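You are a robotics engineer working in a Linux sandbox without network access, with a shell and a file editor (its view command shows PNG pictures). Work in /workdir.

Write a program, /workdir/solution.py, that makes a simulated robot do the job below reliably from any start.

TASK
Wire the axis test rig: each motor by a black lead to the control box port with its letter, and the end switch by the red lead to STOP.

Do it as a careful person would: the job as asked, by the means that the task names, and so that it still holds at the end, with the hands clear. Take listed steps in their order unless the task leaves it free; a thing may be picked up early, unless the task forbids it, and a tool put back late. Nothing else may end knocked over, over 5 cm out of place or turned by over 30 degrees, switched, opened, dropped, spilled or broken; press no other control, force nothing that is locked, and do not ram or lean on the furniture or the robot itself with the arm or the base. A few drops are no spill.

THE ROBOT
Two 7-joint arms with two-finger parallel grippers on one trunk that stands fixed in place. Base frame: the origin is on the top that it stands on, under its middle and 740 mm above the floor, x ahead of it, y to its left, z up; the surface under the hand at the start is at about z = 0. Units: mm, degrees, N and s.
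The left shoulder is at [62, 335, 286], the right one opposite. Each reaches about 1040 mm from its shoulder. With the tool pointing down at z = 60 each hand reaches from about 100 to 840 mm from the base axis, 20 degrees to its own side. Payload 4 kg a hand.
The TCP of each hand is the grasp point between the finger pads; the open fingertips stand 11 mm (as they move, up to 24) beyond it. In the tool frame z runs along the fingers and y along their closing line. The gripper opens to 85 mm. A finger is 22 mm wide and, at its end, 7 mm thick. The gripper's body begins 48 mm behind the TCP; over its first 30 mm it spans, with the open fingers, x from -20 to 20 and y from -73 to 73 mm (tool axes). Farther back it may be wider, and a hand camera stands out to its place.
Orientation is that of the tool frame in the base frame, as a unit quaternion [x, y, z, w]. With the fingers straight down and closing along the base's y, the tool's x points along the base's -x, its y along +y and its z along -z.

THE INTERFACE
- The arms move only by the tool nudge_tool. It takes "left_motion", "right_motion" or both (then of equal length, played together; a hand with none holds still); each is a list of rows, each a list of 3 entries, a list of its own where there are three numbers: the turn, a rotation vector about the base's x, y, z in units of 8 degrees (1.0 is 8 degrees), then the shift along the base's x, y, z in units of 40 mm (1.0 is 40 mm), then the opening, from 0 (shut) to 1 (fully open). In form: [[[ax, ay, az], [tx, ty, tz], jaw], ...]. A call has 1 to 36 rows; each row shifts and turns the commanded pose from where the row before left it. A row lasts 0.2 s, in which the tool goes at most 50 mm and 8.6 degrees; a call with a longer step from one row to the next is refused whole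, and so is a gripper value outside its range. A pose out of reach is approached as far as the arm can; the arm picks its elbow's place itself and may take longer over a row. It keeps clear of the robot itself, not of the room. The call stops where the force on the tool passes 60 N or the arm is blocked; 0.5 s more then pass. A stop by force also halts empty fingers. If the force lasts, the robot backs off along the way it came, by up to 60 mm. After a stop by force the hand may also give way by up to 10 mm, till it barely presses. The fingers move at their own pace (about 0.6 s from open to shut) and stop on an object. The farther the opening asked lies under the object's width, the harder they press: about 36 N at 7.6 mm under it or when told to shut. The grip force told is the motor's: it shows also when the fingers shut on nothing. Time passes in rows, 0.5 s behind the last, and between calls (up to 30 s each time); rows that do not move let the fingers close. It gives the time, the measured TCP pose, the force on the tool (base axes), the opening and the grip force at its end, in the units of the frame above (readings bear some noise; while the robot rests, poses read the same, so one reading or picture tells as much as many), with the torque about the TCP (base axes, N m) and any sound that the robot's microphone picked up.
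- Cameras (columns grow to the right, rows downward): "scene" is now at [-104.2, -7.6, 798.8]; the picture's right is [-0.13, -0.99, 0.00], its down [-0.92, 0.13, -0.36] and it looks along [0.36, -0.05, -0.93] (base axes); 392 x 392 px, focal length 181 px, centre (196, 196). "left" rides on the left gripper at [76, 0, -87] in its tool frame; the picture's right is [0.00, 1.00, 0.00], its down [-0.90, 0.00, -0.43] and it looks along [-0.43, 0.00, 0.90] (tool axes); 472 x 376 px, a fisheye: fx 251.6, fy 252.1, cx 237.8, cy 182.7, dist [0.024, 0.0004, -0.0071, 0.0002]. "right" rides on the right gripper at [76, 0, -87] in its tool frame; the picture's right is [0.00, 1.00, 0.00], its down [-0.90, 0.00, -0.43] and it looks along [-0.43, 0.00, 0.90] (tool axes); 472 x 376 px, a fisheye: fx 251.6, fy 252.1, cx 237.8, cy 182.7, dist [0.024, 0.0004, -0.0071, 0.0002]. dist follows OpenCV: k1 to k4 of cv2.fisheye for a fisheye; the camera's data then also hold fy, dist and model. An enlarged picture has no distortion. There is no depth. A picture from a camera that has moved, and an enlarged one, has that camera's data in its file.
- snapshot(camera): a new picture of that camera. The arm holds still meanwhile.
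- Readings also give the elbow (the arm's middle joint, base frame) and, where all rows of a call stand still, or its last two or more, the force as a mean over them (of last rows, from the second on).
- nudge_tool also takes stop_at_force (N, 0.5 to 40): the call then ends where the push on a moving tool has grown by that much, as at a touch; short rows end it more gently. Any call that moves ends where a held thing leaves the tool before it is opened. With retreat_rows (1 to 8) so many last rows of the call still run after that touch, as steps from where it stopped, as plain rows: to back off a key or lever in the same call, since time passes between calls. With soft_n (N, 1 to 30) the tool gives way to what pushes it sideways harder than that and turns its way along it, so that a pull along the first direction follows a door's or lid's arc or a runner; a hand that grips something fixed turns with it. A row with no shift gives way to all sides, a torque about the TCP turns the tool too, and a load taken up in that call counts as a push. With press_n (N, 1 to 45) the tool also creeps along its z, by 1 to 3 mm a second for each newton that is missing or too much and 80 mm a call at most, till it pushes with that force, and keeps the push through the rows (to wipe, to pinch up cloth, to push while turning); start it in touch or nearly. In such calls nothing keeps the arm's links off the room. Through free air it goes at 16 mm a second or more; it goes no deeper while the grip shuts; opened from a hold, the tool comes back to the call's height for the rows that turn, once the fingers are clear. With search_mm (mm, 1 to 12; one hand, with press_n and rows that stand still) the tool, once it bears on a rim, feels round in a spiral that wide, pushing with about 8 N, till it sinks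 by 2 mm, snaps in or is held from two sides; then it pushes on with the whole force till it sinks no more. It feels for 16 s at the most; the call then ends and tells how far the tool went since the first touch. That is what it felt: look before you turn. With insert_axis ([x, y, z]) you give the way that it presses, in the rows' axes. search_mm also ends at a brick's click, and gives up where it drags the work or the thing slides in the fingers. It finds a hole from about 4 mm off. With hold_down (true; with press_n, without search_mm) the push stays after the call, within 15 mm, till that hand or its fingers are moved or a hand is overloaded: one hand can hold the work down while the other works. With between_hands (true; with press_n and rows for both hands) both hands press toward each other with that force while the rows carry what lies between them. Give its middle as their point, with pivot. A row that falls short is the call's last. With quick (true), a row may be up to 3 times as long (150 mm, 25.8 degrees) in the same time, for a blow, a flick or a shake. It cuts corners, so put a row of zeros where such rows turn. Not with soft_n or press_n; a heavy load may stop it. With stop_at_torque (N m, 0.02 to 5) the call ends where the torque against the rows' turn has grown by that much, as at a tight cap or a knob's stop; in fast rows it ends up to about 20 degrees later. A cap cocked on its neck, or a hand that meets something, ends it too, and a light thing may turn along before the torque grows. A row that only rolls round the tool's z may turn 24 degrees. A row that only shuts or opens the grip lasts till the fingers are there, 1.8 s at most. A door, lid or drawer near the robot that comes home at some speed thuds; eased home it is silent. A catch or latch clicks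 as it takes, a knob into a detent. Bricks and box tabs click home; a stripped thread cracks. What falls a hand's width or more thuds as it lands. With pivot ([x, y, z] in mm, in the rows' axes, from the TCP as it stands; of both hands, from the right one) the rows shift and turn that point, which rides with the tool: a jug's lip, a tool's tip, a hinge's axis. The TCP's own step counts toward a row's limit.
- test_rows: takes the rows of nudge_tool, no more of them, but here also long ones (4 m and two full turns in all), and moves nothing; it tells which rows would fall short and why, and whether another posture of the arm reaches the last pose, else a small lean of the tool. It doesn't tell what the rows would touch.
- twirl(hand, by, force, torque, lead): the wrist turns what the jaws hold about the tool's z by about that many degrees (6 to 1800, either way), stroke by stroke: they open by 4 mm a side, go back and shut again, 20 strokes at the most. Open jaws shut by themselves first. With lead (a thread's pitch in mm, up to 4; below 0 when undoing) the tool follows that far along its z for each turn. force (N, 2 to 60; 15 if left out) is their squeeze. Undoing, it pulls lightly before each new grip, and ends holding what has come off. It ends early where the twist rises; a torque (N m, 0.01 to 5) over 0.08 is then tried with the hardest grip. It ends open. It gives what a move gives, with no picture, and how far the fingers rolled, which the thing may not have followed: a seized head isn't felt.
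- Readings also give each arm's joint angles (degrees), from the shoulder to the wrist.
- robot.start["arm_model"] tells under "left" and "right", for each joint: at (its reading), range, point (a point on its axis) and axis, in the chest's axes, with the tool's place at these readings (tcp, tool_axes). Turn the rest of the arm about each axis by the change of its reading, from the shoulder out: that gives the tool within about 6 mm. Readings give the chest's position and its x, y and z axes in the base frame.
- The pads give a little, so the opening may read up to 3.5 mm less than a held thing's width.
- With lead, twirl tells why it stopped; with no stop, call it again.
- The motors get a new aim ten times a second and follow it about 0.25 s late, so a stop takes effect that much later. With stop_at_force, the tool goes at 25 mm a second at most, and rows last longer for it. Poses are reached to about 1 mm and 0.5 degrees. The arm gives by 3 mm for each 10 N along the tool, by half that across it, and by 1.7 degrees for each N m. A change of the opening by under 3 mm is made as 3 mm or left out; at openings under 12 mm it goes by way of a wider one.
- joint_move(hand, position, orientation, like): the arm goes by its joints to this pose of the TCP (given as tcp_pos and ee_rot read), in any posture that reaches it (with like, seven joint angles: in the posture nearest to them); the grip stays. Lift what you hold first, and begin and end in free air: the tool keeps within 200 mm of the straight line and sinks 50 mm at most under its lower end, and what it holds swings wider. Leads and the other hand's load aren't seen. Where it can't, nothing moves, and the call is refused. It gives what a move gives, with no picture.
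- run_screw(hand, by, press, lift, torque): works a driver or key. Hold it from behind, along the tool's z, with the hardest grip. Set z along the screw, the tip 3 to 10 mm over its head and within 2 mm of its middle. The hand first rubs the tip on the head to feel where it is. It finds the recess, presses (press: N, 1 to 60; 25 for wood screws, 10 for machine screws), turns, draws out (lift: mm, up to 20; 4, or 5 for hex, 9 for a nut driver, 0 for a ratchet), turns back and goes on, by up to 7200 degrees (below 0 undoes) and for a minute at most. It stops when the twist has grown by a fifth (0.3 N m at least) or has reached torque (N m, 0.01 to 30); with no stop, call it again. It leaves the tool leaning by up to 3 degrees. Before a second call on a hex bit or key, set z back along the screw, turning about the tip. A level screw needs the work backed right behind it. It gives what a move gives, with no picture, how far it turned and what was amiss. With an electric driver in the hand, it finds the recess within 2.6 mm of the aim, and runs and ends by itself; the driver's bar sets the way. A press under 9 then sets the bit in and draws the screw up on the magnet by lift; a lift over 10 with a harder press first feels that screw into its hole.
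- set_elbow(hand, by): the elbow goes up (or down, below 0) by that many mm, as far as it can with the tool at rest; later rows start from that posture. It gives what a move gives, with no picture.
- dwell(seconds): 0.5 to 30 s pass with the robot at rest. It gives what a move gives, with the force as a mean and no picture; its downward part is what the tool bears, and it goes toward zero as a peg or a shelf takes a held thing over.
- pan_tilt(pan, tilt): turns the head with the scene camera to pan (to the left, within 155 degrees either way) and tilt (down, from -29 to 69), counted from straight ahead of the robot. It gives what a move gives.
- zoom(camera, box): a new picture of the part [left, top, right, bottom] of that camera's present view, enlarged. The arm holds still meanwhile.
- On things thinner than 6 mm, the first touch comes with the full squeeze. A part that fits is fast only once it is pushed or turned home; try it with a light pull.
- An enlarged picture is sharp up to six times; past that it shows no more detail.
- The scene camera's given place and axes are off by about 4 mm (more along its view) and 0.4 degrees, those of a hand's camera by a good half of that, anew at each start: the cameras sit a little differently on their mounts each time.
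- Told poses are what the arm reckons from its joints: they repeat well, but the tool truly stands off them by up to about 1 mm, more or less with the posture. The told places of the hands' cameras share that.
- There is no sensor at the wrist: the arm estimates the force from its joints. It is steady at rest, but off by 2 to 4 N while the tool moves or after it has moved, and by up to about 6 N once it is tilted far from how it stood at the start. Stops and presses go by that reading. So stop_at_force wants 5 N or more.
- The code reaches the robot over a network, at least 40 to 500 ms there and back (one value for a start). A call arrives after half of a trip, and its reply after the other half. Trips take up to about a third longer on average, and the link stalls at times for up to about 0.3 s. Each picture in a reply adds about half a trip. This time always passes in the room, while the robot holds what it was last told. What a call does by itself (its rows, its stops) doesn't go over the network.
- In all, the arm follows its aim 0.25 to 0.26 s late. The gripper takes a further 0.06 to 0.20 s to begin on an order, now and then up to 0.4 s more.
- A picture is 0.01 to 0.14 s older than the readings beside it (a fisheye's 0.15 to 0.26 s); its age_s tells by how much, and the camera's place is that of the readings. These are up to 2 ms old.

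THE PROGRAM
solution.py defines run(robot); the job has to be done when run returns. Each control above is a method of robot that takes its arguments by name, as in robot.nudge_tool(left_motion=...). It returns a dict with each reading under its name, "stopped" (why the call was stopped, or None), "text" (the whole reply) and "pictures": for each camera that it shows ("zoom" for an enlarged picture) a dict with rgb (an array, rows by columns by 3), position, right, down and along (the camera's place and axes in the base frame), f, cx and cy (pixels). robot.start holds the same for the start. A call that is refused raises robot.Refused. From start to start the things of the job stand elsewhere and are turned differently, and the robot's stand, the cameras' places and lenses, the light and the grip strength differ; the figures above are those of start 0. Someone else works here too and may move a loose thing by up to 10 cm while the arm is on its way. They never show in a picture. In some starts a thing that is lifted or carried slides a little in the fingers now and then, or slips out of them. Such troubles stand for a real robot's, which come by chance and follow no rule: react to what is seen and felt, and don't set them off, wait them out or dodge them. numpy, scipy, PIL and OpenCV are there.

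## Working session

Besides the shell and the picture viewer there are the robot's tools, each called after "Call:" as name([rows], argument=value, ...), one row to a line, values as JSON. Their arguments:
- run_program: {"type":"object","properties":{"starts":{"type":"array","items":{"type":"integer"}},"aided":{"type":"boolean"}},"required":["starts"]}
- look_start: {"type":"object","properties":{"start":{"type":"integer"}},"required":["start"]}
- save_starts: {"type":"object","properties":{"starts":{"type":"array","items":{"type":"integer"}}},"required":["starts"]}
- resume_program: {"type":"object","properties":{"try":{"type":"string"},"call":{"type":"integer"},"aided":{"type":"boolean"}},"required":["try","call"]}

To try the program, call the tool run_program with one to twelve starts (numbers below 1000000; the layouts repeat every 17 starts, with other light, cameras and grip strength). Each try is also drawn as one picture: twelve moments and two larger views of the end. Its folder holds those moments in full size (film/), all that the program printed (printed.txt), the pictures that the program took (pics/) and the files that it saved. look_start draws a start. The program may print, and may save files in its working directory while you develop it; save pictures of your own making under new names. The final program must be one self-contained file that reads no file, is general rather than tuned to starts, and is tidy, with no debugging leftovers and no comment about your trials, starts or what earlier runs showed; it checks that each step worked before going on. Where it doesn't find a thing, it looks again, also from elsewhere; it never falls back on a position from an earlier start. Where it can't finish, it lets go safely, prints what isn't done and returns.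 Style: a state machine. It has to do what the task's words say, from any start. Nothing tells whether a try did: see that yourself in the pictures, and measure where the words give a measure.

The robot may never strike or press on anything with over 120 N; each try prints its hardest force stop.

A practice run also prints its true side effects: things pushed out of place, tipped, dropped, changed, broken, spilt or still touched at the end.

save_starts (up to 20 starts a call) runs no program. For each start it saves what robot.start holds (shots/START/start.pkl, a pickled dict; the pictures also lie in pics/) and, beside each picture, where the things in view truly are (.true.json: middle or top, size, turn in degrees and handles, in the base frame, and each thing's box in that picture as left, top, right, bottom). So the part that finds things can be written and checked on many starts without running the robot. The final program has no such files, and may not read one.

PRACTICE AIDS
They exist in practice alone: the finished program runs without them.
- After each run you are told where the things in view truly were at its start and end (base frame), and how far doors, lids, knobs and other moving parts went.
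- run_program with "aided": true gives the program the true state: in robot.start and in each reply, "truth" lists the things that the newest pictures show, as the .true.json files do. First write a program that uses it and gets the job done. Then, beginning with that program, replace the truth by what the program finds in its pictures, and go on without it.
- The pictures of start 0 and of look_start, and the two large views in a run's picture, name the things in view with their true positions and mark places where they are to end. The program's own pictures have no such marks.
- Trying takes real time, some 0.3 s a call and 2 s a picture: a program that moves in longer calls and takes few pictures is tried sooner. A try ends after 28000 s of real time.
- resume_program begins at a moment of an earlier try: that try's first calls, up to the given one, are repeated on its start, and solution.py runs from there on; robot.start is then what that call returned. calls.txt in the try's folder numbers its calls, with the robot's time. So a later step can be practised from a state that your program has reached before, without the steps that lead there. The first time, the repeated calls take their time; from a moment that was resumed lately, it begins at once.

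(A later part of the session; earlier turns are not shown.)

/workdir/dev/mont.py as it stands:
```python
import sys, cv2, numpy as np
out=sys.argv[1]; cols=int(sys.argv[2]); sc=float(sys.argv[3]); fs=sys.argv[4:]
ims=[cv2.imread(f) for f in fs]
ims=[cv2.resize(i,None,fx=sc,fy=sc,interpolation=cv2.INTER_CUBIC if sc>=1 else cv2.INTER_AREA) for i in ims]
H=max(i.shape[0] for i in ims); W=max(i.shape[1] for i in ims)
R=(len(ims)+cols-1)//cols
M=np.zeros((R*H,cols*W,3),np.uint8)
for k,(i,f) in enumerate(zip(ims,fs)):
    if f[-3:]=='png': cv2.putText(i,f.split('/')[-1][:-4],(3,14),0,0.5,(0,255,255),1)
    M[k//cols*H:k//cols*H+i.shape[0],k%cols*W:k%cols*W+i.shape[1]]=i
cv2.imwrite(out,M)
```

```bash
cd /workdir; cat src/67_stray.py src/30_motion.py; cat dev/ev.sh dev/st.sh dev/dn.py; ls runs | tail -20
```

```text
# ---------------------------------------------------------------- stray plugs
# A plug may come to rest on the rig, or stand on its tip. It is then found as a lump of its colour in space.

CELL = 3.0
ASLANT = pose(29 * UP, heading(0) - 1.3 * UP, UP)  # a tool pose in which a stray plug is laid down


class Hull:
    """What pictures from all round agree on."""

    def __init__(self, pictures, middle, colour):
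        self.views = [(picture.eye, TopView([picture], middle, (330, 330), 1.5)) for picture in pictures]
        for _, view in self.views:
            whole = cv2.morphologyEx(view.marks[colour], cv2.MORPH_CLOSE, disc(8 / view.pitch))
            view.marks["lump"] = cv2.morphologyEx(whole, cv2.MORPH_OPEN, disc(6 / view.pitch))

    def share(self, mark, spots):
        """For each spot, the share of the pictures that have this mark there."""
        total, count = np.zeros((2,) + spots.shape[:-1], np.float32)
        for eye, view in self.views:
            level = eye + (spots - eye) * (view.points[0, 0, 2] - eye[2]) / (spots - eye)[..., 2:]
            seen = view.at(np.float32(view.seen), level)
            total += seen * view.at(view.marks[mark], level)
            count += seen
        return total / (count + 1)

    def plug_at(self, colour, middle, lump):
        """The plug in a lump: it has its colour on body and tongue, and a black boot."""
        shifts = np.array(list(itertools.product((-3, 0, 3), (-3, 0, 3), range(-18, 7, 4))))
        middles = middle + shifts[middle[2] + shifts[:, 2] > 3]
        axes = unit([heading(yaw) - dip * UP for yaw in range(0, 360, 15) for dip in (-0.5, 0, 0.5, 1.2, 3)])
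        line = middles[:, None, None] + axes[:, None] * np.array([-8, -3, 3, 8, 13, -14, -18, 23])[:, None]
        body = self.share(colour, line) @ (1, 1, 1, 1, 1, -1, -1, -1) / 5
        boot = self.share("black", line[:, :, 5:7]).mean(-1)
        k, j = np.unravel_index((body + 0.4 * boot).argmax(), body.shape)
        T = pose(middles[k], axes[j], UP) @ step((0, 0, BODY / 2))
        return Plug(colour, T, lump / 2 + (body + boot)[k, j] / 4)


def find_strays(pictures, table, colour, near):
    """The lumps of a plug's colour round a point that the bare rig did not have, as plugs."""
    rig = table.rig
    local = np.moveaxis(np.mgrid[-240:240:CELL, -240:240:CELL, 6:96:CELL], 0, -1)
    local += apply(inv(rig.pose), near) * [1, 1, 0]
    spots = apply(rig.pose, local)
    bare, stood = rig.bare
    known = Hull(bare, apply(stood, local.mean((0, 1, 2))), colour).share("lump", apply(stood, local))
    hull = Hull(pictures, spots.mean((0, 1, 2)), colour)
    new, known = (ndimage.uniform_filter(share, 3) for share in (hull.share("lump", spots), known))
    floor = spots[:, :, :1] * [1, 1, 0]
    by_rig = box_distance(*rig.body, floor) < 40
    new -= ndimage.maximum_filter(known, 3) * by_rig
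    new -= ndimage.uniform_filter(np.maximum(new, 0), (17, 17, 1))
    new *= by_rig | (table.gap(floor) > 10) & (norm((floor - near)[..., :2], axis=-1) < 240) & (spots[..., 2] < 45)
    for socket in rig.ports + rig.parts:
        new[box_distance(rig.at(socket), (14, 16, 60), spots) < 0] *= not socket.filled
    return [hull.plug_at(colour, spots[cell][new[cell].argmax()], new[cell].max())
            for cell in peaks(new.max(2), 20 / CELL, 0.3)[:6]]


def grabs(plug, rig):
    """Tool poses that come straight down on a plug, each with its worth and the fingers' opening."""
    cube = np.array(list(itertools.product((-1, 0, 1), repeat=3)))
    options = []
    for yaw in range(0, 360, 15):
        T = pose(plug.middle + (FINGERTIP - 3) * UP, -UP, heading(yaw))
        end_on = abs(T[:3, 1] @ plug.pose[:3, 2])
        opening = 30 + 22 * end_on
        fingers = np.concatenate([apply(box, half * cube) for box, half in finger_boxes(T, opening)])
        gap = min(box_distance(*solid, fingers).min() for solid in rig.solids)
        options.append((min(gap, 2) / 3 - end_on, T, opening))
    return options

# ---------------------------------------------------------------- moving

TRAVEL_HEIGHT = 280  # over the arches of plugged leads
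ROOM_X = (-190, 720)  # no link goes farther back or ahead than this
OPENING = 85.0
GUARD = 9  # N: more than this on a moving hand means that it has met or caught something


class Setback(Exception):
    """A step did not work; the state machine decides how to go on."""


class Mover:
    """Plans and makes the arms' motions, and keeps the latest readings."""

    def __init__(self, robot):
        self.robot, self.now = robot, robot.start
        chest = np.array(self.now["chest position"])
        self.arms = {h: Arm(self.now["arm_model"][h], chest) for h in HANDS}
        self.jaw = {h: 1.0 for h in HANDS}
        self.post = [(step(middle), np.array(half)) for middle, half in POST]
        self.things = []
        self.still = True
        self.snaps = self.pops = 0  # how many plugs have been heard to go home, and to come out

    def tool(self, hand):
        T = step(self.now[hand + "_tcp_pos"])
        T[:3, :3] = Rotation.from_quat(self.now[hand + "_ee_rot"]).as_matrix()
        return T

    def joints(self, hand):
        return np.radians([self.now[hand + "_joint angles"]])

    def width(self, hand):
        return self.now[hand + "_gripper_width"]

    def force(self, hand):
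        return np.array(self.now[hand + "_force"])

    def balls(self, hand):
        return self.arms[hand].balls(self.joints(hand))

    # -- judging

    def clearance(self, hand, q, other):
        """The least gap of each posture to the table, the room, the things and the robot."""
        arm = self.arms[hand]
        balls = arm.balls(q)
        links = len(ARM_BALLS)
        floor = np.r_[np.full(links, 90), np.full(len(HAND_BALLS), -10)]
        gap = np.minimum.reduce([balls[..., 2] - floor, balls[..., 0] - ROOM_X[0], ROOM_X[1] - balls[..., 0]]
                                + [box_distance(T, half, balls) for T, half in self.post + self.things])
        own = np.concatenate([np.tile(arm.column, (len(q), 1, 1)), balls[:, :3]], 1)
        for part, against, radii in ((slice(links, None), own, [48, 48, 48, 65, 50, 50]), (slice(None), other, RADII),
                                     (slice(None), self.arms[OTHER[hand]].column[None], 48)):
            apart = norm(balls[:, part, None] - against[:, None], axis=-1) - radii
            gap[:, part] = np.minimum(gap[:, part], apart.min(-1))
        return (gap - RADII).min(1)

    def ease(self, hand, q, miss, other):
        """From 0 to 1 for postures that will do, the more the freer; below 0 for the others."""
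        arm = self.arms[hand]
        worst = np.minimum(self.clearance(hand, q, other) / 40, (arm.slack(q) - 2) / 20)
        return np.where(miss < 5, np.minimum(worst, 1), -1)

    def trace(self, hand, q, paths, other=None, grace=0):
        """Follows one path from each posture, forgiving some want of room at its first steps.

        Gives the last postures and the paths' ease."""
        other = self.balls(OTHER[hand]) if other is None else other
        other = np.broadcast_to(other, (len(q),) + other.shape[1:])
        q, ease = q.copy(), np.ones(len(q))
        for k in range(paths.shape[1]):
            live = np.flatnonzero(ease > 0)
            if len(live):
                q[live], miss = self.arms[hand].solve(q[live], paths[live, k], 4)
                gone = norm((paths[live, k] - paths[live, 0])[:, :3, 3], axis=1)
                here = self.ease(hand, q[live], miss, other[live]) + grace * (miss < 5) * (gone < 120)
                ease[live] = np.minimum(ease[live], here)
        return q, ease

    def try_out(self, hand, paths):
        """Traces paths from where the arm stands, be that a tight place."""
        q = self.joints(hand)
        grace = max(0, 0.15 - self.ease(hand, q, 0, self.balls(OTHER[hand]))[0])
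        return self.trace(hand, np.repeat(q, len(paths), 0), paths, grace=grace)

    def postures(self, hand, paths, other=None):
        """For each path the best posture to begin it in, the posture at its end, and its worth."""
        arm = self.arms[hand]
        count = len(paths)
        seeds = np.concatenate([arm.seeds(paths[:, 0]), np.tile(self.joints(hand), (count, 1, 1))], 1)
        which = np.repeat(np.arange(count), seeds.shape[1])
        begin, _ = arm.solve(seeds.reshape(-1, 7), paths[which, 0], 22)
        end, ease = self.trace(hand, begin, paths[which], None if other is None else other[which])
        way = np.abs(begin - self.joints(hand)).max(1)
        worth = np.where(ease > 0, 2 + ease - 0.05 * way - (oddness(begin) + oddness(end)) / 2, -1)
        worth = worth.reshape(count, -1)
        best = worth.argmax(1) + seeds.shape[1] * np.arange(count)
        return begin[best], end[best], worth.max(1)

    def rows(self, hand, path, speed=46):
        rows, last = [], self.tool(hand)
        for T in path:
            turn, shift = turn_between(last, T), T[:3, 3] - last[:3, 3]
            n = int(max(1, np.ceil(norm(shift) / speed), np.ceil(norm(turn) / 8.4)))
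            rows += [[(turn / n / 8).tolist(), (shift / n / 40).tolist(), self.jaw[hand]]] * n
            last = T
        return rows

    def in_reach(self, hand, path):
        """Asks the robot whether the arm, as it stands, can follow the path."""
        keep = np.unique(np.linspace(len(path) - 1, 0, min(len(path), 36)).round().astype(int))
        path = np.concatenate([[self.tool(hand)], path[keep]])
        rows = [[(turn_between(A, B) / 8).tolist(), ((B - A)[:3, 3] / 40).tolist(), self.jaw[hand]]
                for A, B in zip(path, path[1:])]
        return "fall short" not in self.robot.test_rows(**{hand + "_motion": rows})["text"]

    # -- acting

    def note(self, reply, still=False):
        self.now, self.still = reply, still
        heard = "".join(line for line in reply["text"].splitlines() if line.startswith("heard"))
        self.snaps += heard.count("snap")
        self.pops += heard.count("pop")

    def send(self, hand, rows, **options):
        self.note(self.robot.nudge_tool(**{hand + "_motion": rows}, **options))

    def rest(self):
        """Lets the arms come fully to rest."""
        if not self.still:
            self.note(self.robot.dwell(seconds=0.5), still=True)

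    def attempt(self, hand, path, speed=46, guard=None):
        """Moves through the poses, stopping at a touch of the guard's force; tells whether it arrived."""
        rows = self.rows(hand, path, speed)
        for k in range(0, len(rows), 36):
            self.send(hand, rows[k:k + 36], **({"stop_at_force": guard} if guard else {}))
            if self.now["stopped"]:
                return False
        tool = self.tool(hand)
        return norm((path[-1] - tool)[:3, 3]) < 5 and norm(turn_between(path[-1], tool)) < 3

    def follow(self, hand, path, speed=46, guard=None):
        if not self.attempt(hand, path, speed, guard):
            raise Setback(f"the {hand} arm did not arrive ({self.now['stopped'] or 'out of reach'})")

    def retrace(self, hand, path):
        """Goes back along a path from the nearest of its poses."""
        nearest = norm((path - self.tool(hand))[:, :3, 3], axis=1).argmin()
        self.attempt(hand, path[nearest::-1], 25, GUARD)

    def settle(self, hand, goal):
        """Takes out what is left of the way to a pose."""
        tool = self.tool(hand)
        if norm((goal - tool)[:3, 3]) > 0.6 or norm(turn_between(tool, goal)) > 0.7:
            self.follow(hand, [goal])

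    def freest(self, hand, goals):
        """The first of these poses that the arm can go straight to, or else the freest."""
        paths = np.array([blend(self.tool(hand), goal, 4) for goal in goals])
        _, ease = self.try_out(hand, paths)
        order = np.argsort(-np.minimum(ease, 0.1), kind="stable")
        return goals[next((k for k in order[:4] if self.in_reach(hand, paths[k])), order[0])]

    def set_jaw(self, hand, width):
        self.jaw[hand] = float(min(width / OPENING, 1))
        self.send(hand, [[[0, 0, 0], [0, 0, 0], self.jaw[hand]]])

    def ways_up(self, T):
        """Poses at the height for travel that a hand might rise to, the plainest first."""
        ways = [UP, -T[:3, 2]] + [UP + slant * heading(a) for slant in (0.25, 0.5) for a in range(0, 360, 45)]
        return [moved(T, way / way[2] * max(0, TRAVEL_HEIGHT - T[2, 3])) for way in ways if way[2] > 0.3]

    def way_up(self, hand, T, q):
        """The first of them that is free from this posture, and the posture there."""
        tops = self.ways_up(T)
        q, ease = self.trace(hand, np.tile(q, (len(tops), 1)), np.array([blend(T, top, 4) for top in tops]))
        best = np.minimum(ease, 0.25).argmax()
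        return tops[best], q[best]

    def swing(self, hand, goal, posture):
        """Goes to a pose by the arm's joints."""
        try:
            self.note(self.robot.joint_move(
                hand=hand, position=goal[:3, 3].tolist(), like=np.degrees(posture).tolist(),
                orientation=Rotation.from_matrix(goal[:3, :3]).as_quat().tolist()))
        except self.robot.Refused as why:
            raise Setback(f"no way for the {hand} arm: {why}")

    def reach(self, hand, goal, posture):
        """Brings an empty hand to a pose, over the things on the table, in about that posture."""
        start = self.tool(hand)
        top, like = self.way_up(hand, goal, posture)
        near = norm((goal - start)[:3, 3]) < 130 and norm(turn_between(start, goal)) < 100
        corners = [start, goal] if near else [start, self.way_up(hand, start, self.joints(hand))[0], top, goal]
        for long_way in (False, True):
            path = route(corners, long_way)
            end, ease = self.try_out(hand, path[None])
            if ease[0] > 0.05 and np.abs(end - posture).max() < 0.7 and self.in_reach(hand, path):
                return self.follow(hand, path)
        if not self.back_off(hand):
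            raise Setback(f"the {hand} hand has caught on something")
        self.swing(hand, top, like)
        if norm((goal - self.tool(hand))[:3, 3]) > 3:
            self.follow(hand, [goal])

    def back_off(self, hand, guard=GUARD):
        """Raises a hand to the height for travel; tells whether it got there without catching on anything."""
        start = self.tool(hand)
        if start[2, 3] > TRAVEL_HEIGHT - 5:
            return True
        return self.attempt(hand, [self.freest(hand, self.ways_up(start))], 5, guard) or not self.now["stopped"]

    def best_way(self, hand, options, counts, judge):
        """Of ways from the present pose, given as worth and corners, the best that the arm can follow."""
        paths = np.array([sketch(corners, counts) for _, corners in options])
        _, ease = self.try_out(hand, paths)
        worth = ease + [worth for worth, _ in options] + judge(paths)
        for k in np.argsort(-worth + 99 * (ease <= 0))[:min(5, np.sum(ease > 0))]:
            if self.in_reach(hand, route(options[k][1])):
                return options[k][1]
        raise Setback(f"there is no place that the {hand} arm can get to")

    def go_to_one(self, hand, paths, bonus=0):
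        """Brings an empty hand to the beginning of the best path that it can follow; gives its number."""
        begin, _, worth = self.postures(hand, paths)
        worth = np.where(worth > 0, worth + bonus, -np.inf)
        for k in np.argsort(-worth)[:min(4, np.isfinite(worth).sum())]:
            try:
                self.reach(hand, paths[k, 0], begin[k])
            except Setback as why:
                print(why)
                continue
            if paths.shape[1] == 1 or self.in_reach(hand, paths[k, 1:]):
                return k
        raise Setback(f"the {hand} arm has no posture for this")

    def unwind(self, hand):
        """Brings an arm with something hanging from its hand into a plain posture, at its present height."""
        spots = np.array([pose((430, SIDE[hand] * 200, self.tool(hand)[2, 3]), -UP, heading(a))
                          for a in range(0, 360, 45)])
        begin, _, worth = self.postures(hand, spots[:, None])
        self.swing(hand, spots[worth.argmax()], begin[worth.argmax()])

    def park(self, hand):
        """Takes a hand aside, out of the other's way and out of the head's view."""
        side = SIDE[hand]
        tool = self.tool(hand)
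        if side * tool[1, 3] < 470 or tool[2, 3] < 300:
            spots = [pose((380, side * 500, 340), -UP, heading(a)) for a in range(0, 360, 45)]
            self.go_to_one(hand, np.array(spots)[:, None])
        if self.jaw[hand] < 1:
            self.set_jaw(hand, OPENING)


def route(corners, long_way=False):
    """A path through poses, in steps that the arm takes in one row each; turns may go the long way."""
    parts = []
    for A, B in zip(corners, corners[1:]):
        turn = norm(turn_between(A, B))
        around = long_way and turn > 60
        count = max(norm((B - A)[:3, 3]) / 45, (380 - turn if around else turn) / 8)
        if count > 0.02:
            parts.append(blend(A, B, int(np.ceil(count)), around))
    return np.concatenate(parts) if parts else corners[-1][None]


def sketch(corners, counts, long_way=False):
    """A path through poses in a fixed number of steps."""
    return np.concatenate([corners[0][None]] + [
        blend(A, B, count, long_way and norm(turn_between(A, B)) > 60)
        for A, B, count in zip(corners, corners[1:], counts)])

#!/bin/bash
# events of a run between two calls
awk -v a=$2 -v b=$3 '/^  #/{n=substr($1,2)+0} n>=a && n<=b' /workdir/runs/$1/debug.txt | grep -v '^  #.*\(zoom\|dwell\|every row\)' | grep -v '^BOX\|^TARGET\|^STATE \(choose\|recover\|survey\)' | awk '/^  #/{ if ($0 ~ /stopped|heard|fall short/) print; next} {print}' | sed 's/np.float64//g; s/array//g; s/  */ /g' | cut -c1-${4:-190}
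#!/bin/bash
# states of a run with call numbers
awk '/^  #/{n=substr($1,2)} /^STATE/{printf "%s:%s ",n,$2} /^>>/{printf "[%s] ",substr($0,4,60)} END{print ""}' /workdir/runs/$1/debug.txt | sed 's/hand_over/ho/g; s/survey/sv/g; s/[0-9]*:choose //g; s/[0-9]*:recover //g; s/aim_plug/aim/g; s/measure/me/g; s/pick_up/pu/g; s/present/pr/g; s/insert/in/g; s/release/rel/g'
# dn.py run first last : debug views whose call number lies in the range
import sys,re,subprocess,glob,cv2,numpy as np
run,a,b=sys.argv[1],int(sys.argv[2]),int(sys.argv[3]); cols=int(sys.argv[4]) if len(sys.argv)>4 else 6
fs=sorted(glob.glob(f'/workdir/runs/{run}/v*.jpg'))
fs=[f for f in fs if '_' in f.split('/')[-1] and a<=int(f.split('_')[-1][:-4])<=b] if '_' in fs[0].split('/')[-1] else fs[a:b]
subprocess.run(['python','/workdir/dev/mont.py','/workdir/dev/a.png',str(cols),'1']+fs)
028_start27
028_start29
028_start30
028_start33
029_start17
030_start27
031_start30
032_start26
033_start26
034_start100
034_start101
034_start102
034_start103
034_start104
034_start105
034_start106
034_start107
034_start108
034_start109
034_start111
```

```bash
cd /workdir; dev/st.sh 034_start103; grep -n '^BOX' runs/034_start103/debug.txt | sed 's/np.float64//g; s/array//g; s/  */ /g' | head -40; cat src/50_rig.py
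```

```text
:find_rig 53:sv 60:me 69:pu 79:pr 81:size_up 88:trail 90:pinch 101:pull 115:lay_down 125:sv 135:me 143:pu 153:pr 155:size_up 162:ho 183:carry 192:aim 195:in 202:rel 206:sv 216:me 224:pu 234:pr 236:ho 257:carry 259:aim 262:sweep 265:aim 268:sweep 271:aim 274:in 285:rel 289:sv 299:me 307:pu 317:pr 319:size_up 326:ho 346:carry 355:aim 358:in 367:rel 371:sv 380:find_rig 424:look_over 431:me 439:pu 452:pr 454:ho 475:carry 477:aim 480:in 488:rel 492:sv 502:find_rig 544:look_over 551:me 559:pu 569:lay_down 580:sv 590:find_rig 634:look_over 641:me 649:pu 659:pr 661:size_up 668:ho 688:carry 697:aim 700:in 709:rel 713:sv 723:find_rig 766:look_over 773:me 781:pu 791:pr 793:ho 814:carry 816:aim 819:in 828:rel 832:sv 842:find_rig 884:look_over 891:me 899:pu 909:pr 911:size_up 918:trail 920:pinch 933:pull 948:lay_down 958:sv 968:find_rig 1010:look_over 1017:me 1025:pu 1035:pr 1037:size_up 1044:ho 1065:carry 1074:aim 1077:in 1085:rel 1089:sv 1099:find_rig 1143:look_over 1150:me 1158:pu 1171:pr 1173:ho [ho: the plug has slid too far in the fingers] 1185:lay_down 1195:sv 1204:find_rig 1247:look_over 1254:me 1262:pu 1275:pr 1277:ho 1298:carry 1300:aim 1303:sweep 1306:aim 1309:sweep 1312:aim 1315:in [in: the plug does not go in] 1329:lay_down 1339:sv 1349:find_rig 1392:look_over 1399:me 1407:pu 1417:pr 1419:ho 1439:carry 1441:aim 1444:in [in: the plug does not go in] 1458:lay_down [lay_down: the left arm did not arrive (stopped in row 2 (lef] 1460:lay_down [lay_down: the left arm did not arrive (stopped in row 3 (lef] 1462:lay_down [lay_down: the left arm did not arrive (stopped in row 2 (lef] 1473:sv 1480:search 1516:fetch 1516:find_none [find_none: no red plug is to be had] 1516:sv 1523:search 1558:fetch [fetch: the fingers missed the stray plug] 1575:sv 1582:search 1617:fetch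 [fetch: the fingers missed the stray plug] 1632:sv 1639:search 1671:fetch [fetch: the fingers missed the stray plug] 1687:sv 1694:search 1727:fetch [fetch: the fingers missed the stray plug] 1742:sv 1749:search 1782:fetch [fetch: what the fingers have grabbed does not come up] 1799:sv 1806:search 1839:fetch [fetch: what the fingers have grabbed does not come up] 1855:sv 1862:search 1896:fetch [fetch: the fingers missed the stray plug] 1911:sv 1918:search 1952:fetch [fetch: the fingers missed the stray plug] 1968:sv [Not done: 1 plugs are not in their sockets.] [cpu 330.6 calls 1975 MB 464] 
73:BOX (([1.1, 1.8]), (-1.1415080900354242))
167:BOX (([1.1, 1.8]), (-1.1415080900354242))
277:BOX (([2.1, 3.5]), (-2.141508090035421))
397:BOX (([2.1, 3.5]), (-2.141508090035421))
508:BOX (([4., 7.]), (-4.141508090035421))
659:BOX (([4.1, 6.8]), (-4.125667347173255))
760:BOX (([4.1, 6.5]), (-4.069570190971325))
925:BOX (([3.9, 6.9]), (-3.9714779863135914))
1073:BOX (([3.8, 6.8]), (-3.9197754595949093))
1220:BOX (([3.7, 6.5]), (-3.902660672228271))
1382:BOX (([9.1, 3.4]), (-0.8220235441623769))
1506:BOX (([3.7, 6.5]), (-3.6240639698424646))
1693:BOX (([4.6, 8.5]), (-0.9134161141964026))
1866:BOX (([8.2, 2.2]), (1.309086092905736))
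1922:BOX (([7.2, 3.9]), (0.3090860929057341))
1994:BOX (([8.2, 2.2]), (1.309086092905736))
2064:BOX (([8.2, 2.2]), (1.309086092905736))
2132:BOX (([8.2, 2.2]), (1.309086092905736))
2200:BOX (([8.2, 2.2]), (1.309086092905736))
2270:BOX (([8.2, 2.2]), (1.309086092905736))
2339:BOX (([8.2, 2.2]), (1.309086092905736))
2408:BOX (([8.2, 2.2]), (1.309086092905736))
2478:BOX (([8.2, 2.2]), (1.309086092905736))

# ---------------------------------------------------------------- the rig
# In the rig's frame x runs along the row of ports and y points from the motors to the control box.

RIG_HALF = np.array([150.0, 95.0, 34.0])
PORTS = np.array([[x, 67.0, 56.0] for x in (-90, -30, 30, 90)])
PART_ROW = {"white": np.array([0, -19.0, 68.0]), "red": np.array([0, -29.0, 50.0])}
PORT_LETTER, PART_LETTER = (39.0, 56.0), (-83.5, 12.0)  # y and z of the letters
SLOT = {"white": (6.6, 13.6), "red": (6.6, 10.6)}
FINE = 1 / 3  # mm in a cell of a close view


@dataclass(eq=False)
class Socket:
    colour: str
    spot: np.ndarray
    filled: bool = False


def find_box(pictures):
    """The rig's pose and the place of the red port in its row, from pictures of the whole table."""
    view = TopView(pictures, TABLE_MIDDLE + PORTS[0, 2] * UP, TABLE_HALF, 2)
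    size = (int(18 / view.pitch),) * 2
    white, red = (cv2.blur(view.marks[colour], size) for colour in ("white", "red"))
    turns = np.array([step(turn=(0, 0, yaw)) for yaw in np.arange(0, 360, 1.0)])
    gaps = (PORTS[1:] + PORTS[:-1]) / 2
    motors = np.linspace([-125, -30, 0], [125, -30, 0], 20)
    best = 0.25, None, None
    for cell in peaks(red, 20 / view.pitch, 0.3)[:40]:
        for k in range(len(PORTS)):
            ports, between, row = (view.at(white, view.points[cell] + apply(turns, spots - PORTS[k]))
                                   for spots in (np.delete(PORTS, k, 0), gaps, motors))
            score = ports.min(1) + 0.3 * ports.mean(1) - between.max(1) + row.mean(1) - 0.3
            if score.max() > best[0]:
                T = turns[score.argmax()]
                best = score.max(), moved(T, (view.points[cell] - apply(T, PORTS[k])) * [1, 1, 0]), k
    return best[1:]


def slot_scores(picture, T, colour, reach):
    """How well a slot shows at each cell round pose T, and those cells' places."""
    x, y = np.meshgrid(np.arange(-8, 8.1, FINE), np.arange(-10, 10.1, FINE))
    outside = np.maximum(np.abs(x) - SLOT[colour][0] / 2, np.abs(y) - SLOT[colour][1] / 2)
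    patch = picture.sample(grid(T, reach[0] + 8, reach[1] + 10, FINE))
    warmth = patch[..., 0] - 0.8 * patch[..., 2]
    scores = cv2.matchTemplate(warmth, ramp(outside, -0.8, 0.8).astype(np.float32), cv2.TM_CCOEFF_NORMED)
    points = grid(T, *reach, FINE)
    return scores * picture.sees(points, margin=10), points


def find_slot(picture, T, colour, reach):
    """The pixel of the middle of the slot that lies near pose T, if it shows clearly."""
    scores, points = slot_scores(picture, T, colour, (reach, reach))
    top = scores > scores.max() - 0.04
    if scores.max() < 0.85 or top.sum() != top[1:-1, 1:-1].sum():
        return None
    return picture.project(np.average(points[top], axis=0, weights=scores[top] - scores.max() + 0.04))


def miss(picture, socket, pixel, rig_pose):
    """By how many mm a slot that was seen at a pixel is off its place."""
    point = apply(rig_pose, socket.spot)
    return (picture.project(point) - pixel) * norm(point - picture.eye) / picture.f


def letter_shape(picture, T, bright):
    """The letter at pose T, cut out and brought to one size."""
    points = grid(T, 11, 11, FINE)
    if not picture.sees(points[::6, ::6]).all():
        return None
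    grey = picture.sample(points).mean(-1)
    low, high = np.percentile(grey[15:-15, 15:-15], (4, 96))
    ink = ramp(grey, low, high) if bright else 1 - ramp(grey, low, high)
    labels, count = ndimage.label(ink > 0.62)
    rim = np.r_[labels[0], labels[-1], labels[:, 0], labels[:, -1]]
    sizes = np.where(np.isin(np.arange(count + 1), np.r_[0, rim]), 0, np.bincount(labels.ravel()))
    cut = ndimage.find_objects(labels)[sizes.argmax() - 1] if sizes.max() * FINE ** 2 > 20 else None
    if cut is None or min(ink[cut].shape) * FINE < 7:
        return None
    shape = cv2.GaussianBlur(cv2.resize(ink[cut], (24, 24)), (0, 0), 1)
    return unit((shape - shape.mean()).ravel())


class Rig:
    """Where the rig and its sockets are."""

    def __init__(self, T, red_port):
        self.pose = T
        self.ports = [Socket("red" if k == red_port else "white", spot.copy()) for k, spot in enumerate(PORTS)]
        self.parts = []
        self.bare = None  # pictures of it without leads, and its pose in them

    @property
    def body(self):
        return self.pose @ step((0, 0, RIG_HALF[2])), RIG_HALF

    @property
    def solids(self):
        """Boxes round the board, the control box, the motors, the switch and the seated plugs."""
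        boxes = [((0, 0, 6), (150, 95, 6)), ((0, 56, 28), (123, 30, 28))]
        boxes += [((x, -31, z / 2), (23, 25, z / 2)) for x, _, z in (socket.spot for socket in self.parts)]
        boxes += [(socket.spot + 15 * UP, (7, 9, 15)) for socket in self.ports + self.parts if socket.filled]
        return [(self.pose @ step(middle), np.array(half)) for middle, half in boxes]

    def at(self, socket):
        return self.pose @ step(socket.spot)

    def sightings(self, pictures, reach):
        found = [(picture, socket, find_slot(picture, self.at(socket), socket.colour, reach))
                 for picture in pictures for socket in self.ports + self.parts if not socket.filled]
        return [sighting for sighting in found if sighting[2] is not None]

    def find_parts(self, pictures):
        """Finds the sockets of the three motors and the switch along their rows."""
        self.parts = []
        for colour, count in (("white", 3), ("red", 1)):
            row = self.pose @ step(PART_ROW[colour])
            scores = np.sort([slot_scores(picture, row, colour, (140, 6))[0] for picture in pictures], axis=0)
            spots = grid(step(PART_ROW[colour]), 140, 6, FINE)
            cells = peaks(scores[len(pictures) // 2:].mean(0), 30 / FINE, 0.7)[:count]
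            self.parts += [Socket(colour, spots[cell]) for cell in cells]
        return len(self.parts) == len(self.ports)

    def calibrate(self, pictures, fixes, reach):
        """Fits the rig's pose, its sockets and the cameras' mounts to the slots in many pictures."""
        seen = self.sightings(pictures, reach)
        if len(seen) < (8 if fixes else 3):
            return False
        start, spots = self.pose, np.reshape([socket.spot for socket in self.parts], (-1, 3))
        # For each camera: the error of its mount, and that of the arm which carries it.
        errors = [[4, 4, 6] + [0.4] * 3 + [0.01] * 6 if camera == "scene" else
                  [2.5] * 3 + [0.25] * 3 + [0.8] * 3 + [0.15] * 3 for camera in fixes]
        spread = np.r_[30, 30, 3, 10, np.ravel(errors), [3] * spots.size]

        def misses(scaled):
            rig, cameras, shifts = np.split(scaled * spread, [4, 4 + np.size(errors)])
            self.pose = start @ step(rig[:3], (0, 0, rig[3]))
            for socket, spot in zip(self.parts, spots + shifts.reshape(-1, 3)):
                socket.spot = spot
            poses = {}
            for camera, (mount, arm) in zip(fixes, cameras.reshape(-1, 2, 2, 3)):
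                fixes[camera], poses[camera] = step(*mount), self.pose @ step(*arm)
            off = [miss(*sighting, poses.get(sighting[0].camera, self.pose)) for sighting in seen]
            return np.r_[np.ravel(off) / 0.4, scaled]

        best = optimize.least_squares(misses, np.zeros(len(spread)), loss="soft_l1", ftol=1e-4).x
        return np.median(np.abs(misses(best))) < 2

    def emptied(self, pictures, count):
        """The sockets that were filled and now show their slots; if they are fewer than count, also
        those whose plugs show least."""
        def shows(socket):
            T = self.at(socket) @ pose(0.5 * UP, -UP, heading(0))
            return np.mean([fit_plug([picture], socket.colour, T, (1, 1, 0.5, 1, 1, 1), 2.5).score
                            for picture in pictures]) - 0.15 * (socket.colour == "red")

        filled = [socket for socket in self.ports + self.parts if socket.filled]
        found = [socket for socket in filled
                 if any(find_slot(picture, self.at(socket), socket.colour, 3) is not None for picture in pictures)]
        if len(found) < count:
            found += sorted((socket for socket in filled if socket not in found), key=shows)[:count - len(found)]
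        return found

    def stands_at(self, T):
        return norm((T - self.pose)[:2, 3]) < 9 and norm(turn_between(T, self.pose)) < 3.5

    def pairs(self, pictures):
        """Each port with the socket that its letter or colour names: the motors by their span, then the switch."""
        def shapes(socket, place, bright):
            T = self.pose @ step((socket.spot[0], *place))
            found = (letter_shape(picture, T, bright) for picture in pictures)
            return [shape for shape in found if shape is not None]

        ports, motors = ([s for s in row if s.colour == "white"] for row in (self.ports, self.parts))
        letters = [shapes(s, PORT_LETTER, True) for s in ports], [shapes(s, PART_LETTER, False) for s in motors]
        if not all(letters[0] + letters[1]):
            return []
        alike = np.array([[np.median(np.inner(a, b)) for b in letters[1]] for a in letters[0]])
        order = alike.argmax(1)
        if len(set(order)) < len(motors) or alike.max(1).min() < 0.7:
            return []
        found = sorted(zip(ports, (motors[k] for k in order)), key=lambda pair: norm(pair[0].spot - pair[1].spot))
        return found + [tuple(s for s in self.ports + self.parts if s.colour == "red")]
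```

```bash
cd /workdir; dev/ev.sh 034_start103 1140 1480 170
```

```text
STATE look_over
PLUGS [([282.0, 64.0], 0.64)]
PICK right [281.5 64. 5.5] 0.13575612295366513 True
STATE measure
FIT lying ((0.8857142857142857), ([ -0.6, -0.3, 0.7, -0.5, 0.9, -0. , -0.6, -0.4, -0.7, 273.1, 60.1, 7.2]))
STATE pick_up
FIT again 1.0 [0.5 0.3 0.6]
STATE present
STATE hand_over
FIT held ('left', 'right') [47. 75. 79.] [-2.3 -0.7 -1.2] [ 0.4 -12.6 2.7]
COVERED 12.453034229018968 0.4941201980334741
>> hand_over: the plug has slid too far in the fingers
STATE lay_down
STATE find_rig
STATE look_over
PLUGS [([222.0, 44.0], 1.0)]
PICK right [221.5 44.5 5.5] 0.5368097519234505 True
STATE measure
FIT lying ((0.9428571428571428), ([ -0.3, -0.4, 0.9, -0.6, 0.8, 0.1, -0.7, -0.5, -0.4, 214.1, 39.3, 5.9]))
STATE pick_up
FIT again 1.0 [-0. 0.1 0. ]
STATE present
STATE hand_over
FIT held ('left', 'right') [63. 77. 77.] [-2.3 0. -0.3] [ 0.2 -6.5 -2.8]
COVERED 11.467062803384595 0.3993151955174234
FIT held ('left', 'right') [75. 80. 81.] [-2.5 -0.4 -0.1] [ 0.1 -6.2 1.8]
STATE carry
STATE aim_plug
FIT held ('left',) [81. 72. 73.] [-0.1 -0. -0. ] [-0. 0. -0.]
SLOTSCORE -0.2195689
STATE sweep
 #1305 nudge l {'stop_at_force': 5} t2854.2 p[393.4, 182.8, 90.2] F[-0.9, -2.3, 4.3] w12.9 q[-7, 26, -22, 132, -26, 13, 78] ['stopped in row 8 (left hand): the force on t
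STATE aim_plug
FIT held ('left',) [71. 71. 77.] [-4. -0.7 -1. ] [ 2.1 -13.2 0.9]
SLOTSCORE 0.033176813
STATE sweep
 #1311 nudge l {'stop_at_force': 5} t2868.1 p[397.9, 171.3, 92.2] F[-2.9, -2.1, 4.2] w12.9 q[-35, 39, -50, 136, -34, 1, 96] ['stopped in row 13 (left hand): the force on 
STATE aim_plug
FIT held ('left',) [82. 74. 72.] [-0.5 0. 0. ] [-0.1 0.2 0. ]
SLOTSCORE 0.47912243
STATE insert
START [ 6.2 -0.6 -10.3] [0.1 0.2 0.2]
 #1319 nudge l {'stop_at_force': 6} t2881.9 p[400.1, 168.4, 92.0] F[-4.2, -2.2, 2.1] w12.9 q[-34, 39, -49, 136, -33, 1, 94] ['stopped in row 3 (left hand): the force on t
TOUCH [ 4. -0. -6.8]
PUSH 12 0 False [ 3.9 -0.4 -6.8] False
 #1321 nudge l {'press_n': 18, 'search_mm': 3.5} t2890.3 p[403.0, 166.3, 84.9] F[-1.7, -3.6, 5.1] w12.9 q[-37, 44, -52, 137, -30, -4, 95] ['the left tool went since the f
PUSH 18 0 True [ 2.9 -2. 0.8] False
PUSH 18 0 False [ 2.8 -2.1 0.9] False
PUSH 25 0 False [ 2.8 -2.2 1.1] False
PUSH 25 3 False [ 3.2 -1.7 1.6] False
PUSH 25 -6 False [-0.7 -3.4 3. ] False
PUSH 25 9 False [-0.3 -0.7 4.3] False
>> insert: the plug does not go in
STATE lay_down
STATE find_rig
STATE look_over
PLUGS [([136.0, 148.0], 0.89)]
PICK right [136. 148. 5.5] 0.5909239115668807 True
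STATE measure
FIT lying ((0.9285714285714286), ([ -0.5, 0.4, 0.8, 0.4, 0.9, -0.1, -0.7, 0.3, -0.6, 129.6, 149.9, 7. ]))
STATE pick_up
FIT again 0.9444444444444444 [-0.2 -0.2 -0. ]
STATE present
STATE hand_over
FIT held ('left', 'right') [64. 77. 78.] [-1.9 -0.3 -0.6] [-0.5 -7.4 -1.8]
COVERED 11.457077935877281 0.41208035397923176
FIT held ('left', 'right') [75. 83. 83.] [1.6 0. 1.5] [-0.7 5.8 2.3]
STATE carry
STATE aim_plug
FIT held ('left',) [82. 73. 72.] [-0.1 -0.1 -0. ] [ 0. -0. 0.1]
SLOTSCORE 0.96736926
SLOT [-0.7 0.4 -0. ]
STATE insert
START [ 2. -0.5 -12.1] [ 0. -0.1 -0. ]
 #1448 nudge l {'stop_at_force': 6} t3148.6 p[400.4, 162.2, 96.4] F[-4.5, 1.5, 3.5] w13.2 q[37, 25, 20, 123, -29, 30, 72] ['stopped in row 3 (left hand): the force on the
TOUCH [ 0.4 0.8 -7. ]
PUSH 12 0 False [ 0.9 0.2 -5.9] False
PUSH 18 0 False [ 0.2 0.4 -3.8] False
PUSH 25 0 False [ 0.1 0.6 -1. ] False
PUSH 25 3 False [-0.5 0.8 -1. ] False
PUSH 25 -6 False [-0.3 0.3 -0.7] False
PUSH 25 9 False [-2.6 0.2 5.6] False
 #1457 nudge l {'stop_at_force': 9} t3171.0 p[400.7, 163.5, 83.6] F[-3.5, -1.6, 3.2] w13.5 q[36, 27, 18, 125, -31, 26, 69] ['stopped in row 4 (left hand): the force on th
>> insert: the plug does not go in
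 #1458 nudge l {'stop_at_force': 9} t3172.5 p[401.2, 164.1, 83.1] F[-0.3, -1.0, 2.9] w13.5 q[36, 27, 18, 125, -30, 26, 70] ['stopped in row 1 (left hand): the force on th
STATE lay_down
 #1460 nudge l {'stop_at_force': 6} t3174.4 p[401.2, 164.1, 82.9] F[-2.3, -0.2, 3.5] w13.2 q[36, 27, 18, 125, -30, 26, 70] ['stopped in row 2 (left hand): the force on th
>> lay_down: the left arm did not arrive (stopped in row 2 (left hand): the force on the tool changed by as much as was asked; the commanded pose now lies on the row's li
STATE lay_down
 #1462 nudge l {'stop_at_force': 6} t3176.4 p[401.4, 164.0, 82.2] F[-1.0, -0.7, 2.6] w13.2 q[36, 27, 18, 125, -30, 26, 70] ['stopped in row 3 (left hand): the force on th
>> lay_down: the left arm did not arrive (stopped in row 3 (left hand): the force on the tool changed by as much as was asked; the commanded pose now lies on the row's li
STATE lay_down
 #1464 nudge l {'stop_at_force': 6} t3178.3 p[401.3, 163.9, 82.1] F[-1.6, 0.5, 2.9] w13.2 q[36, 27, 18, 125, -30, 25, 69] ['stopped in row 2 (left hand): the force on the
>> lay_down: the left arm did not arrive (stopped in row 2 (left hand): the force on the tool changed by as much as was asked; the commanded pose now lies on the row's li
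PLUGS []
STATE search
```

```bash
cd /workdir; python dev/dn.py 034_start103 1150 1345 6; ls runs/034_start103 | head; ls runs/034_start103/film
```

```text
calls.txt
debug.txt
film
film.png
fits.pkl
log.pkl
pics
printed.txt
solution.py
v000_60.jpg
00_0s.png
01_77s.png
02_139s.png
03_367s.png
04_741s.png
05_1145s.png
06_1408s.png
07_1947s.png
08_2671s.png
09_3465s.png
10_3849s.png
11_4320s.png
```

View /workdir/dev/a.png

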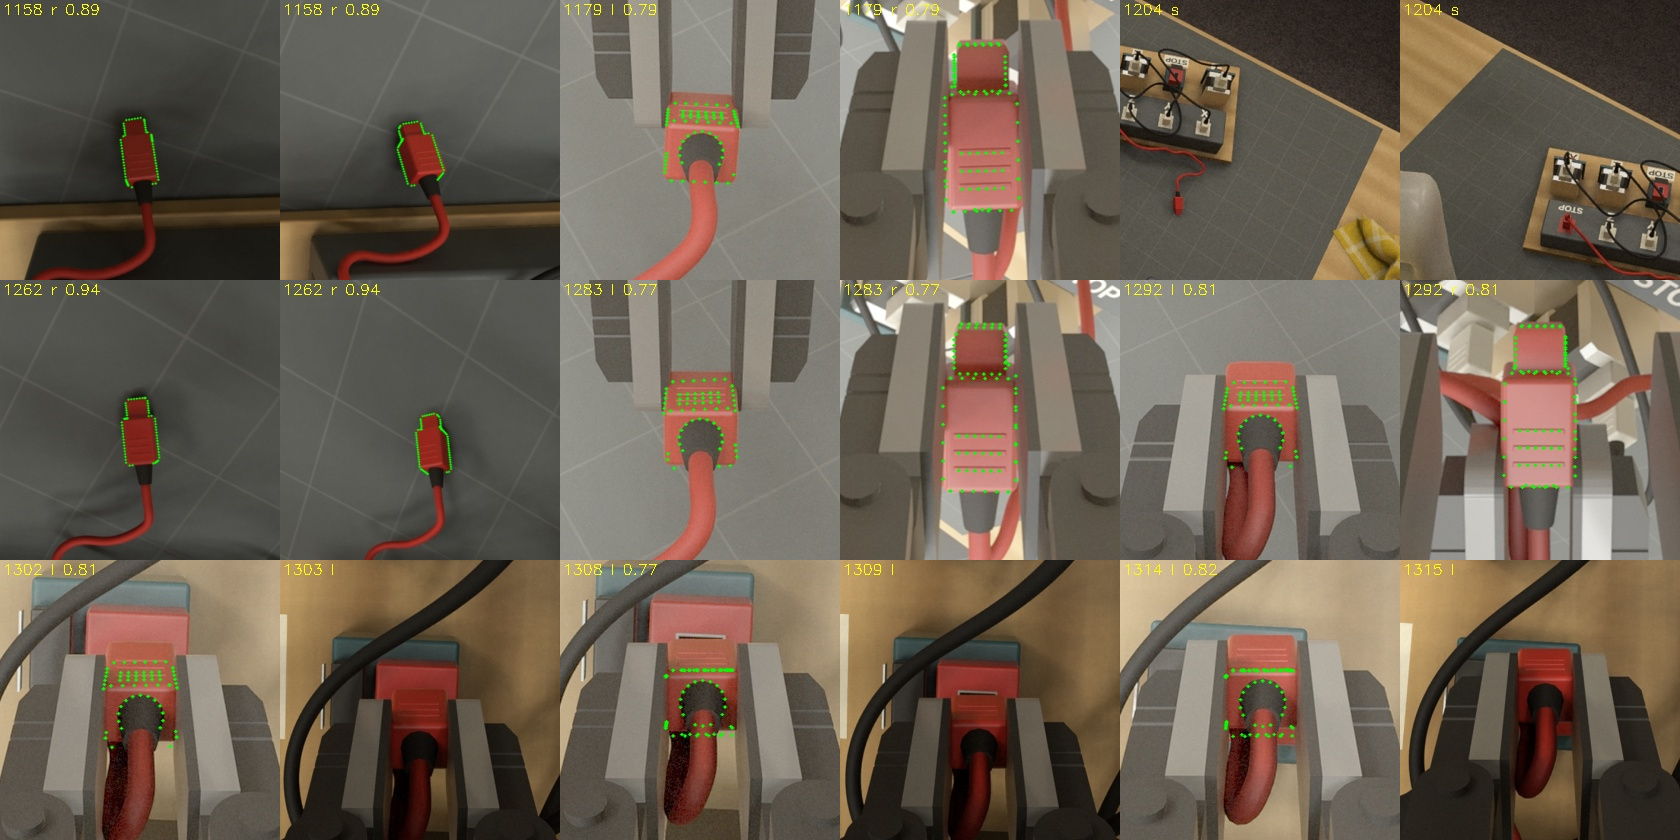

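```bash
cd /workdir; python dev/dn.py 034_start103 1400 1600 6; grep -n '#145[0-9]\|#144[5-9]' runs/034_start103/debug.txt | cut -c1-330
```

```text
1810:  #1445 nudge l {'stop_at_force': 9} t3144.7 p[402.5, 161.6, 101.5] F[-4.5, 0.4, 2.5] w13.2 q[38, 25, 21, 123, -28, 31, 71] 
1811:  #1446 nudge l  t3145.8 p[402.0, 161.8, 101.1] F[-4.6, -0.2, 3.3] w13.2 q[38, 25, 21, 123, -28, 31, 71] 
1812:  #1447 dwell r  t3147.1 p[380.4, -500.4, 339.7] F[1.1, 0.7, -0.9] w85.2 q[-27, 7, 2, 93, 0, 80, 74] 
1814:  #1448 nudge l {'stop_at_force': 6} t3148.6 p[400.4, 162.2, 96.4] F[-4.5, 1.5, 3.5] w13.2 q[37, 25, 20, 123, -29, 30, 72] ['stopped in row 3 (left hand): the force on the tool changed by as much']
1816:  #1449 nudge l {'press_n': 12} t3151.6 p[401.2, 161.9, 95.4] F[-6.7, 1.0, 11.6] w13.2 q[36, 26, 20, 123, -29, 30, 72] 
1818:  #1450 nudge l {'press_n': 18} t3154.4 p[400.9, 162.2, 93.2] F[-7.0, 1.2, 17.4] w13.2 q[36, 26, 19, 124, -30, 29, 73] 
1820:  #1451 nudge l {'press_n': 25} t3157.3 p[400.9, 161.9, 90.4] F[-6.3, 1.3, 24.8] w13.2 q[35, 26, 18, 124, -30, 28, 74] 
1822:  #1452 nudge l {'press_n': 25} t3160.1 p[400.5, 162.3, 90.3] F[-6.0, 0.2, 24.6] w13.2 q[36, 26, 19, 125, -31, 27, 72] 
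1824:  #1453 nudge l {'press_n': 25} t3163.4 p[401.0, 162.3, 90.1] F[-3.3, -1.7, 25.2] w13.2 q[34, 26, 16, 124, -30, 27, 76] 
1826:  #1454 nudge l {'press_n': 25} t3167.2 p[400.6, 163.6, 83.5] F[-3.5, 1.2, 25.6] w13.5 q[36, 26, 19, 126, -32, 25, 70] 
1828:  #1455 nudge l  t3168.3 p[400.6, 163.6, 83.5] F[1.1, -1.4, 9.5] w13.5 q[36, 26, 18, 125, -31, 25, 69] 
1829:  #1456 nudge l  t3169.3 p[400.5, 163.6, 83.5] F[1.6, -1.8, 7.0] w13.5 q[36, 26, 19, 125, -31, 25, 69] 
1830:  #1457 nudge l {'stop_at_force': 9} t3171.0 p[400.7, 163.5, 83.6] F[-3.5, -1.6, 3.2] w13.5 q[36, 27, 18, 125, -31, 26, 69] ['stopped in row 4 (left hand): the force on the tool changed by as much']
1833:  #1458 nudge l {'stop_at_force': 9} t3172.5 p[401.2, 164.1, 83.1] F[-0.3, -1.0, 2.9] w13.5 q[36, 27, 18, 125, -30, 26, 70] ['stopped in row 1 (left hand): the force on the tool changed by as much']
1835:  #1459 test left every row is in reach
```

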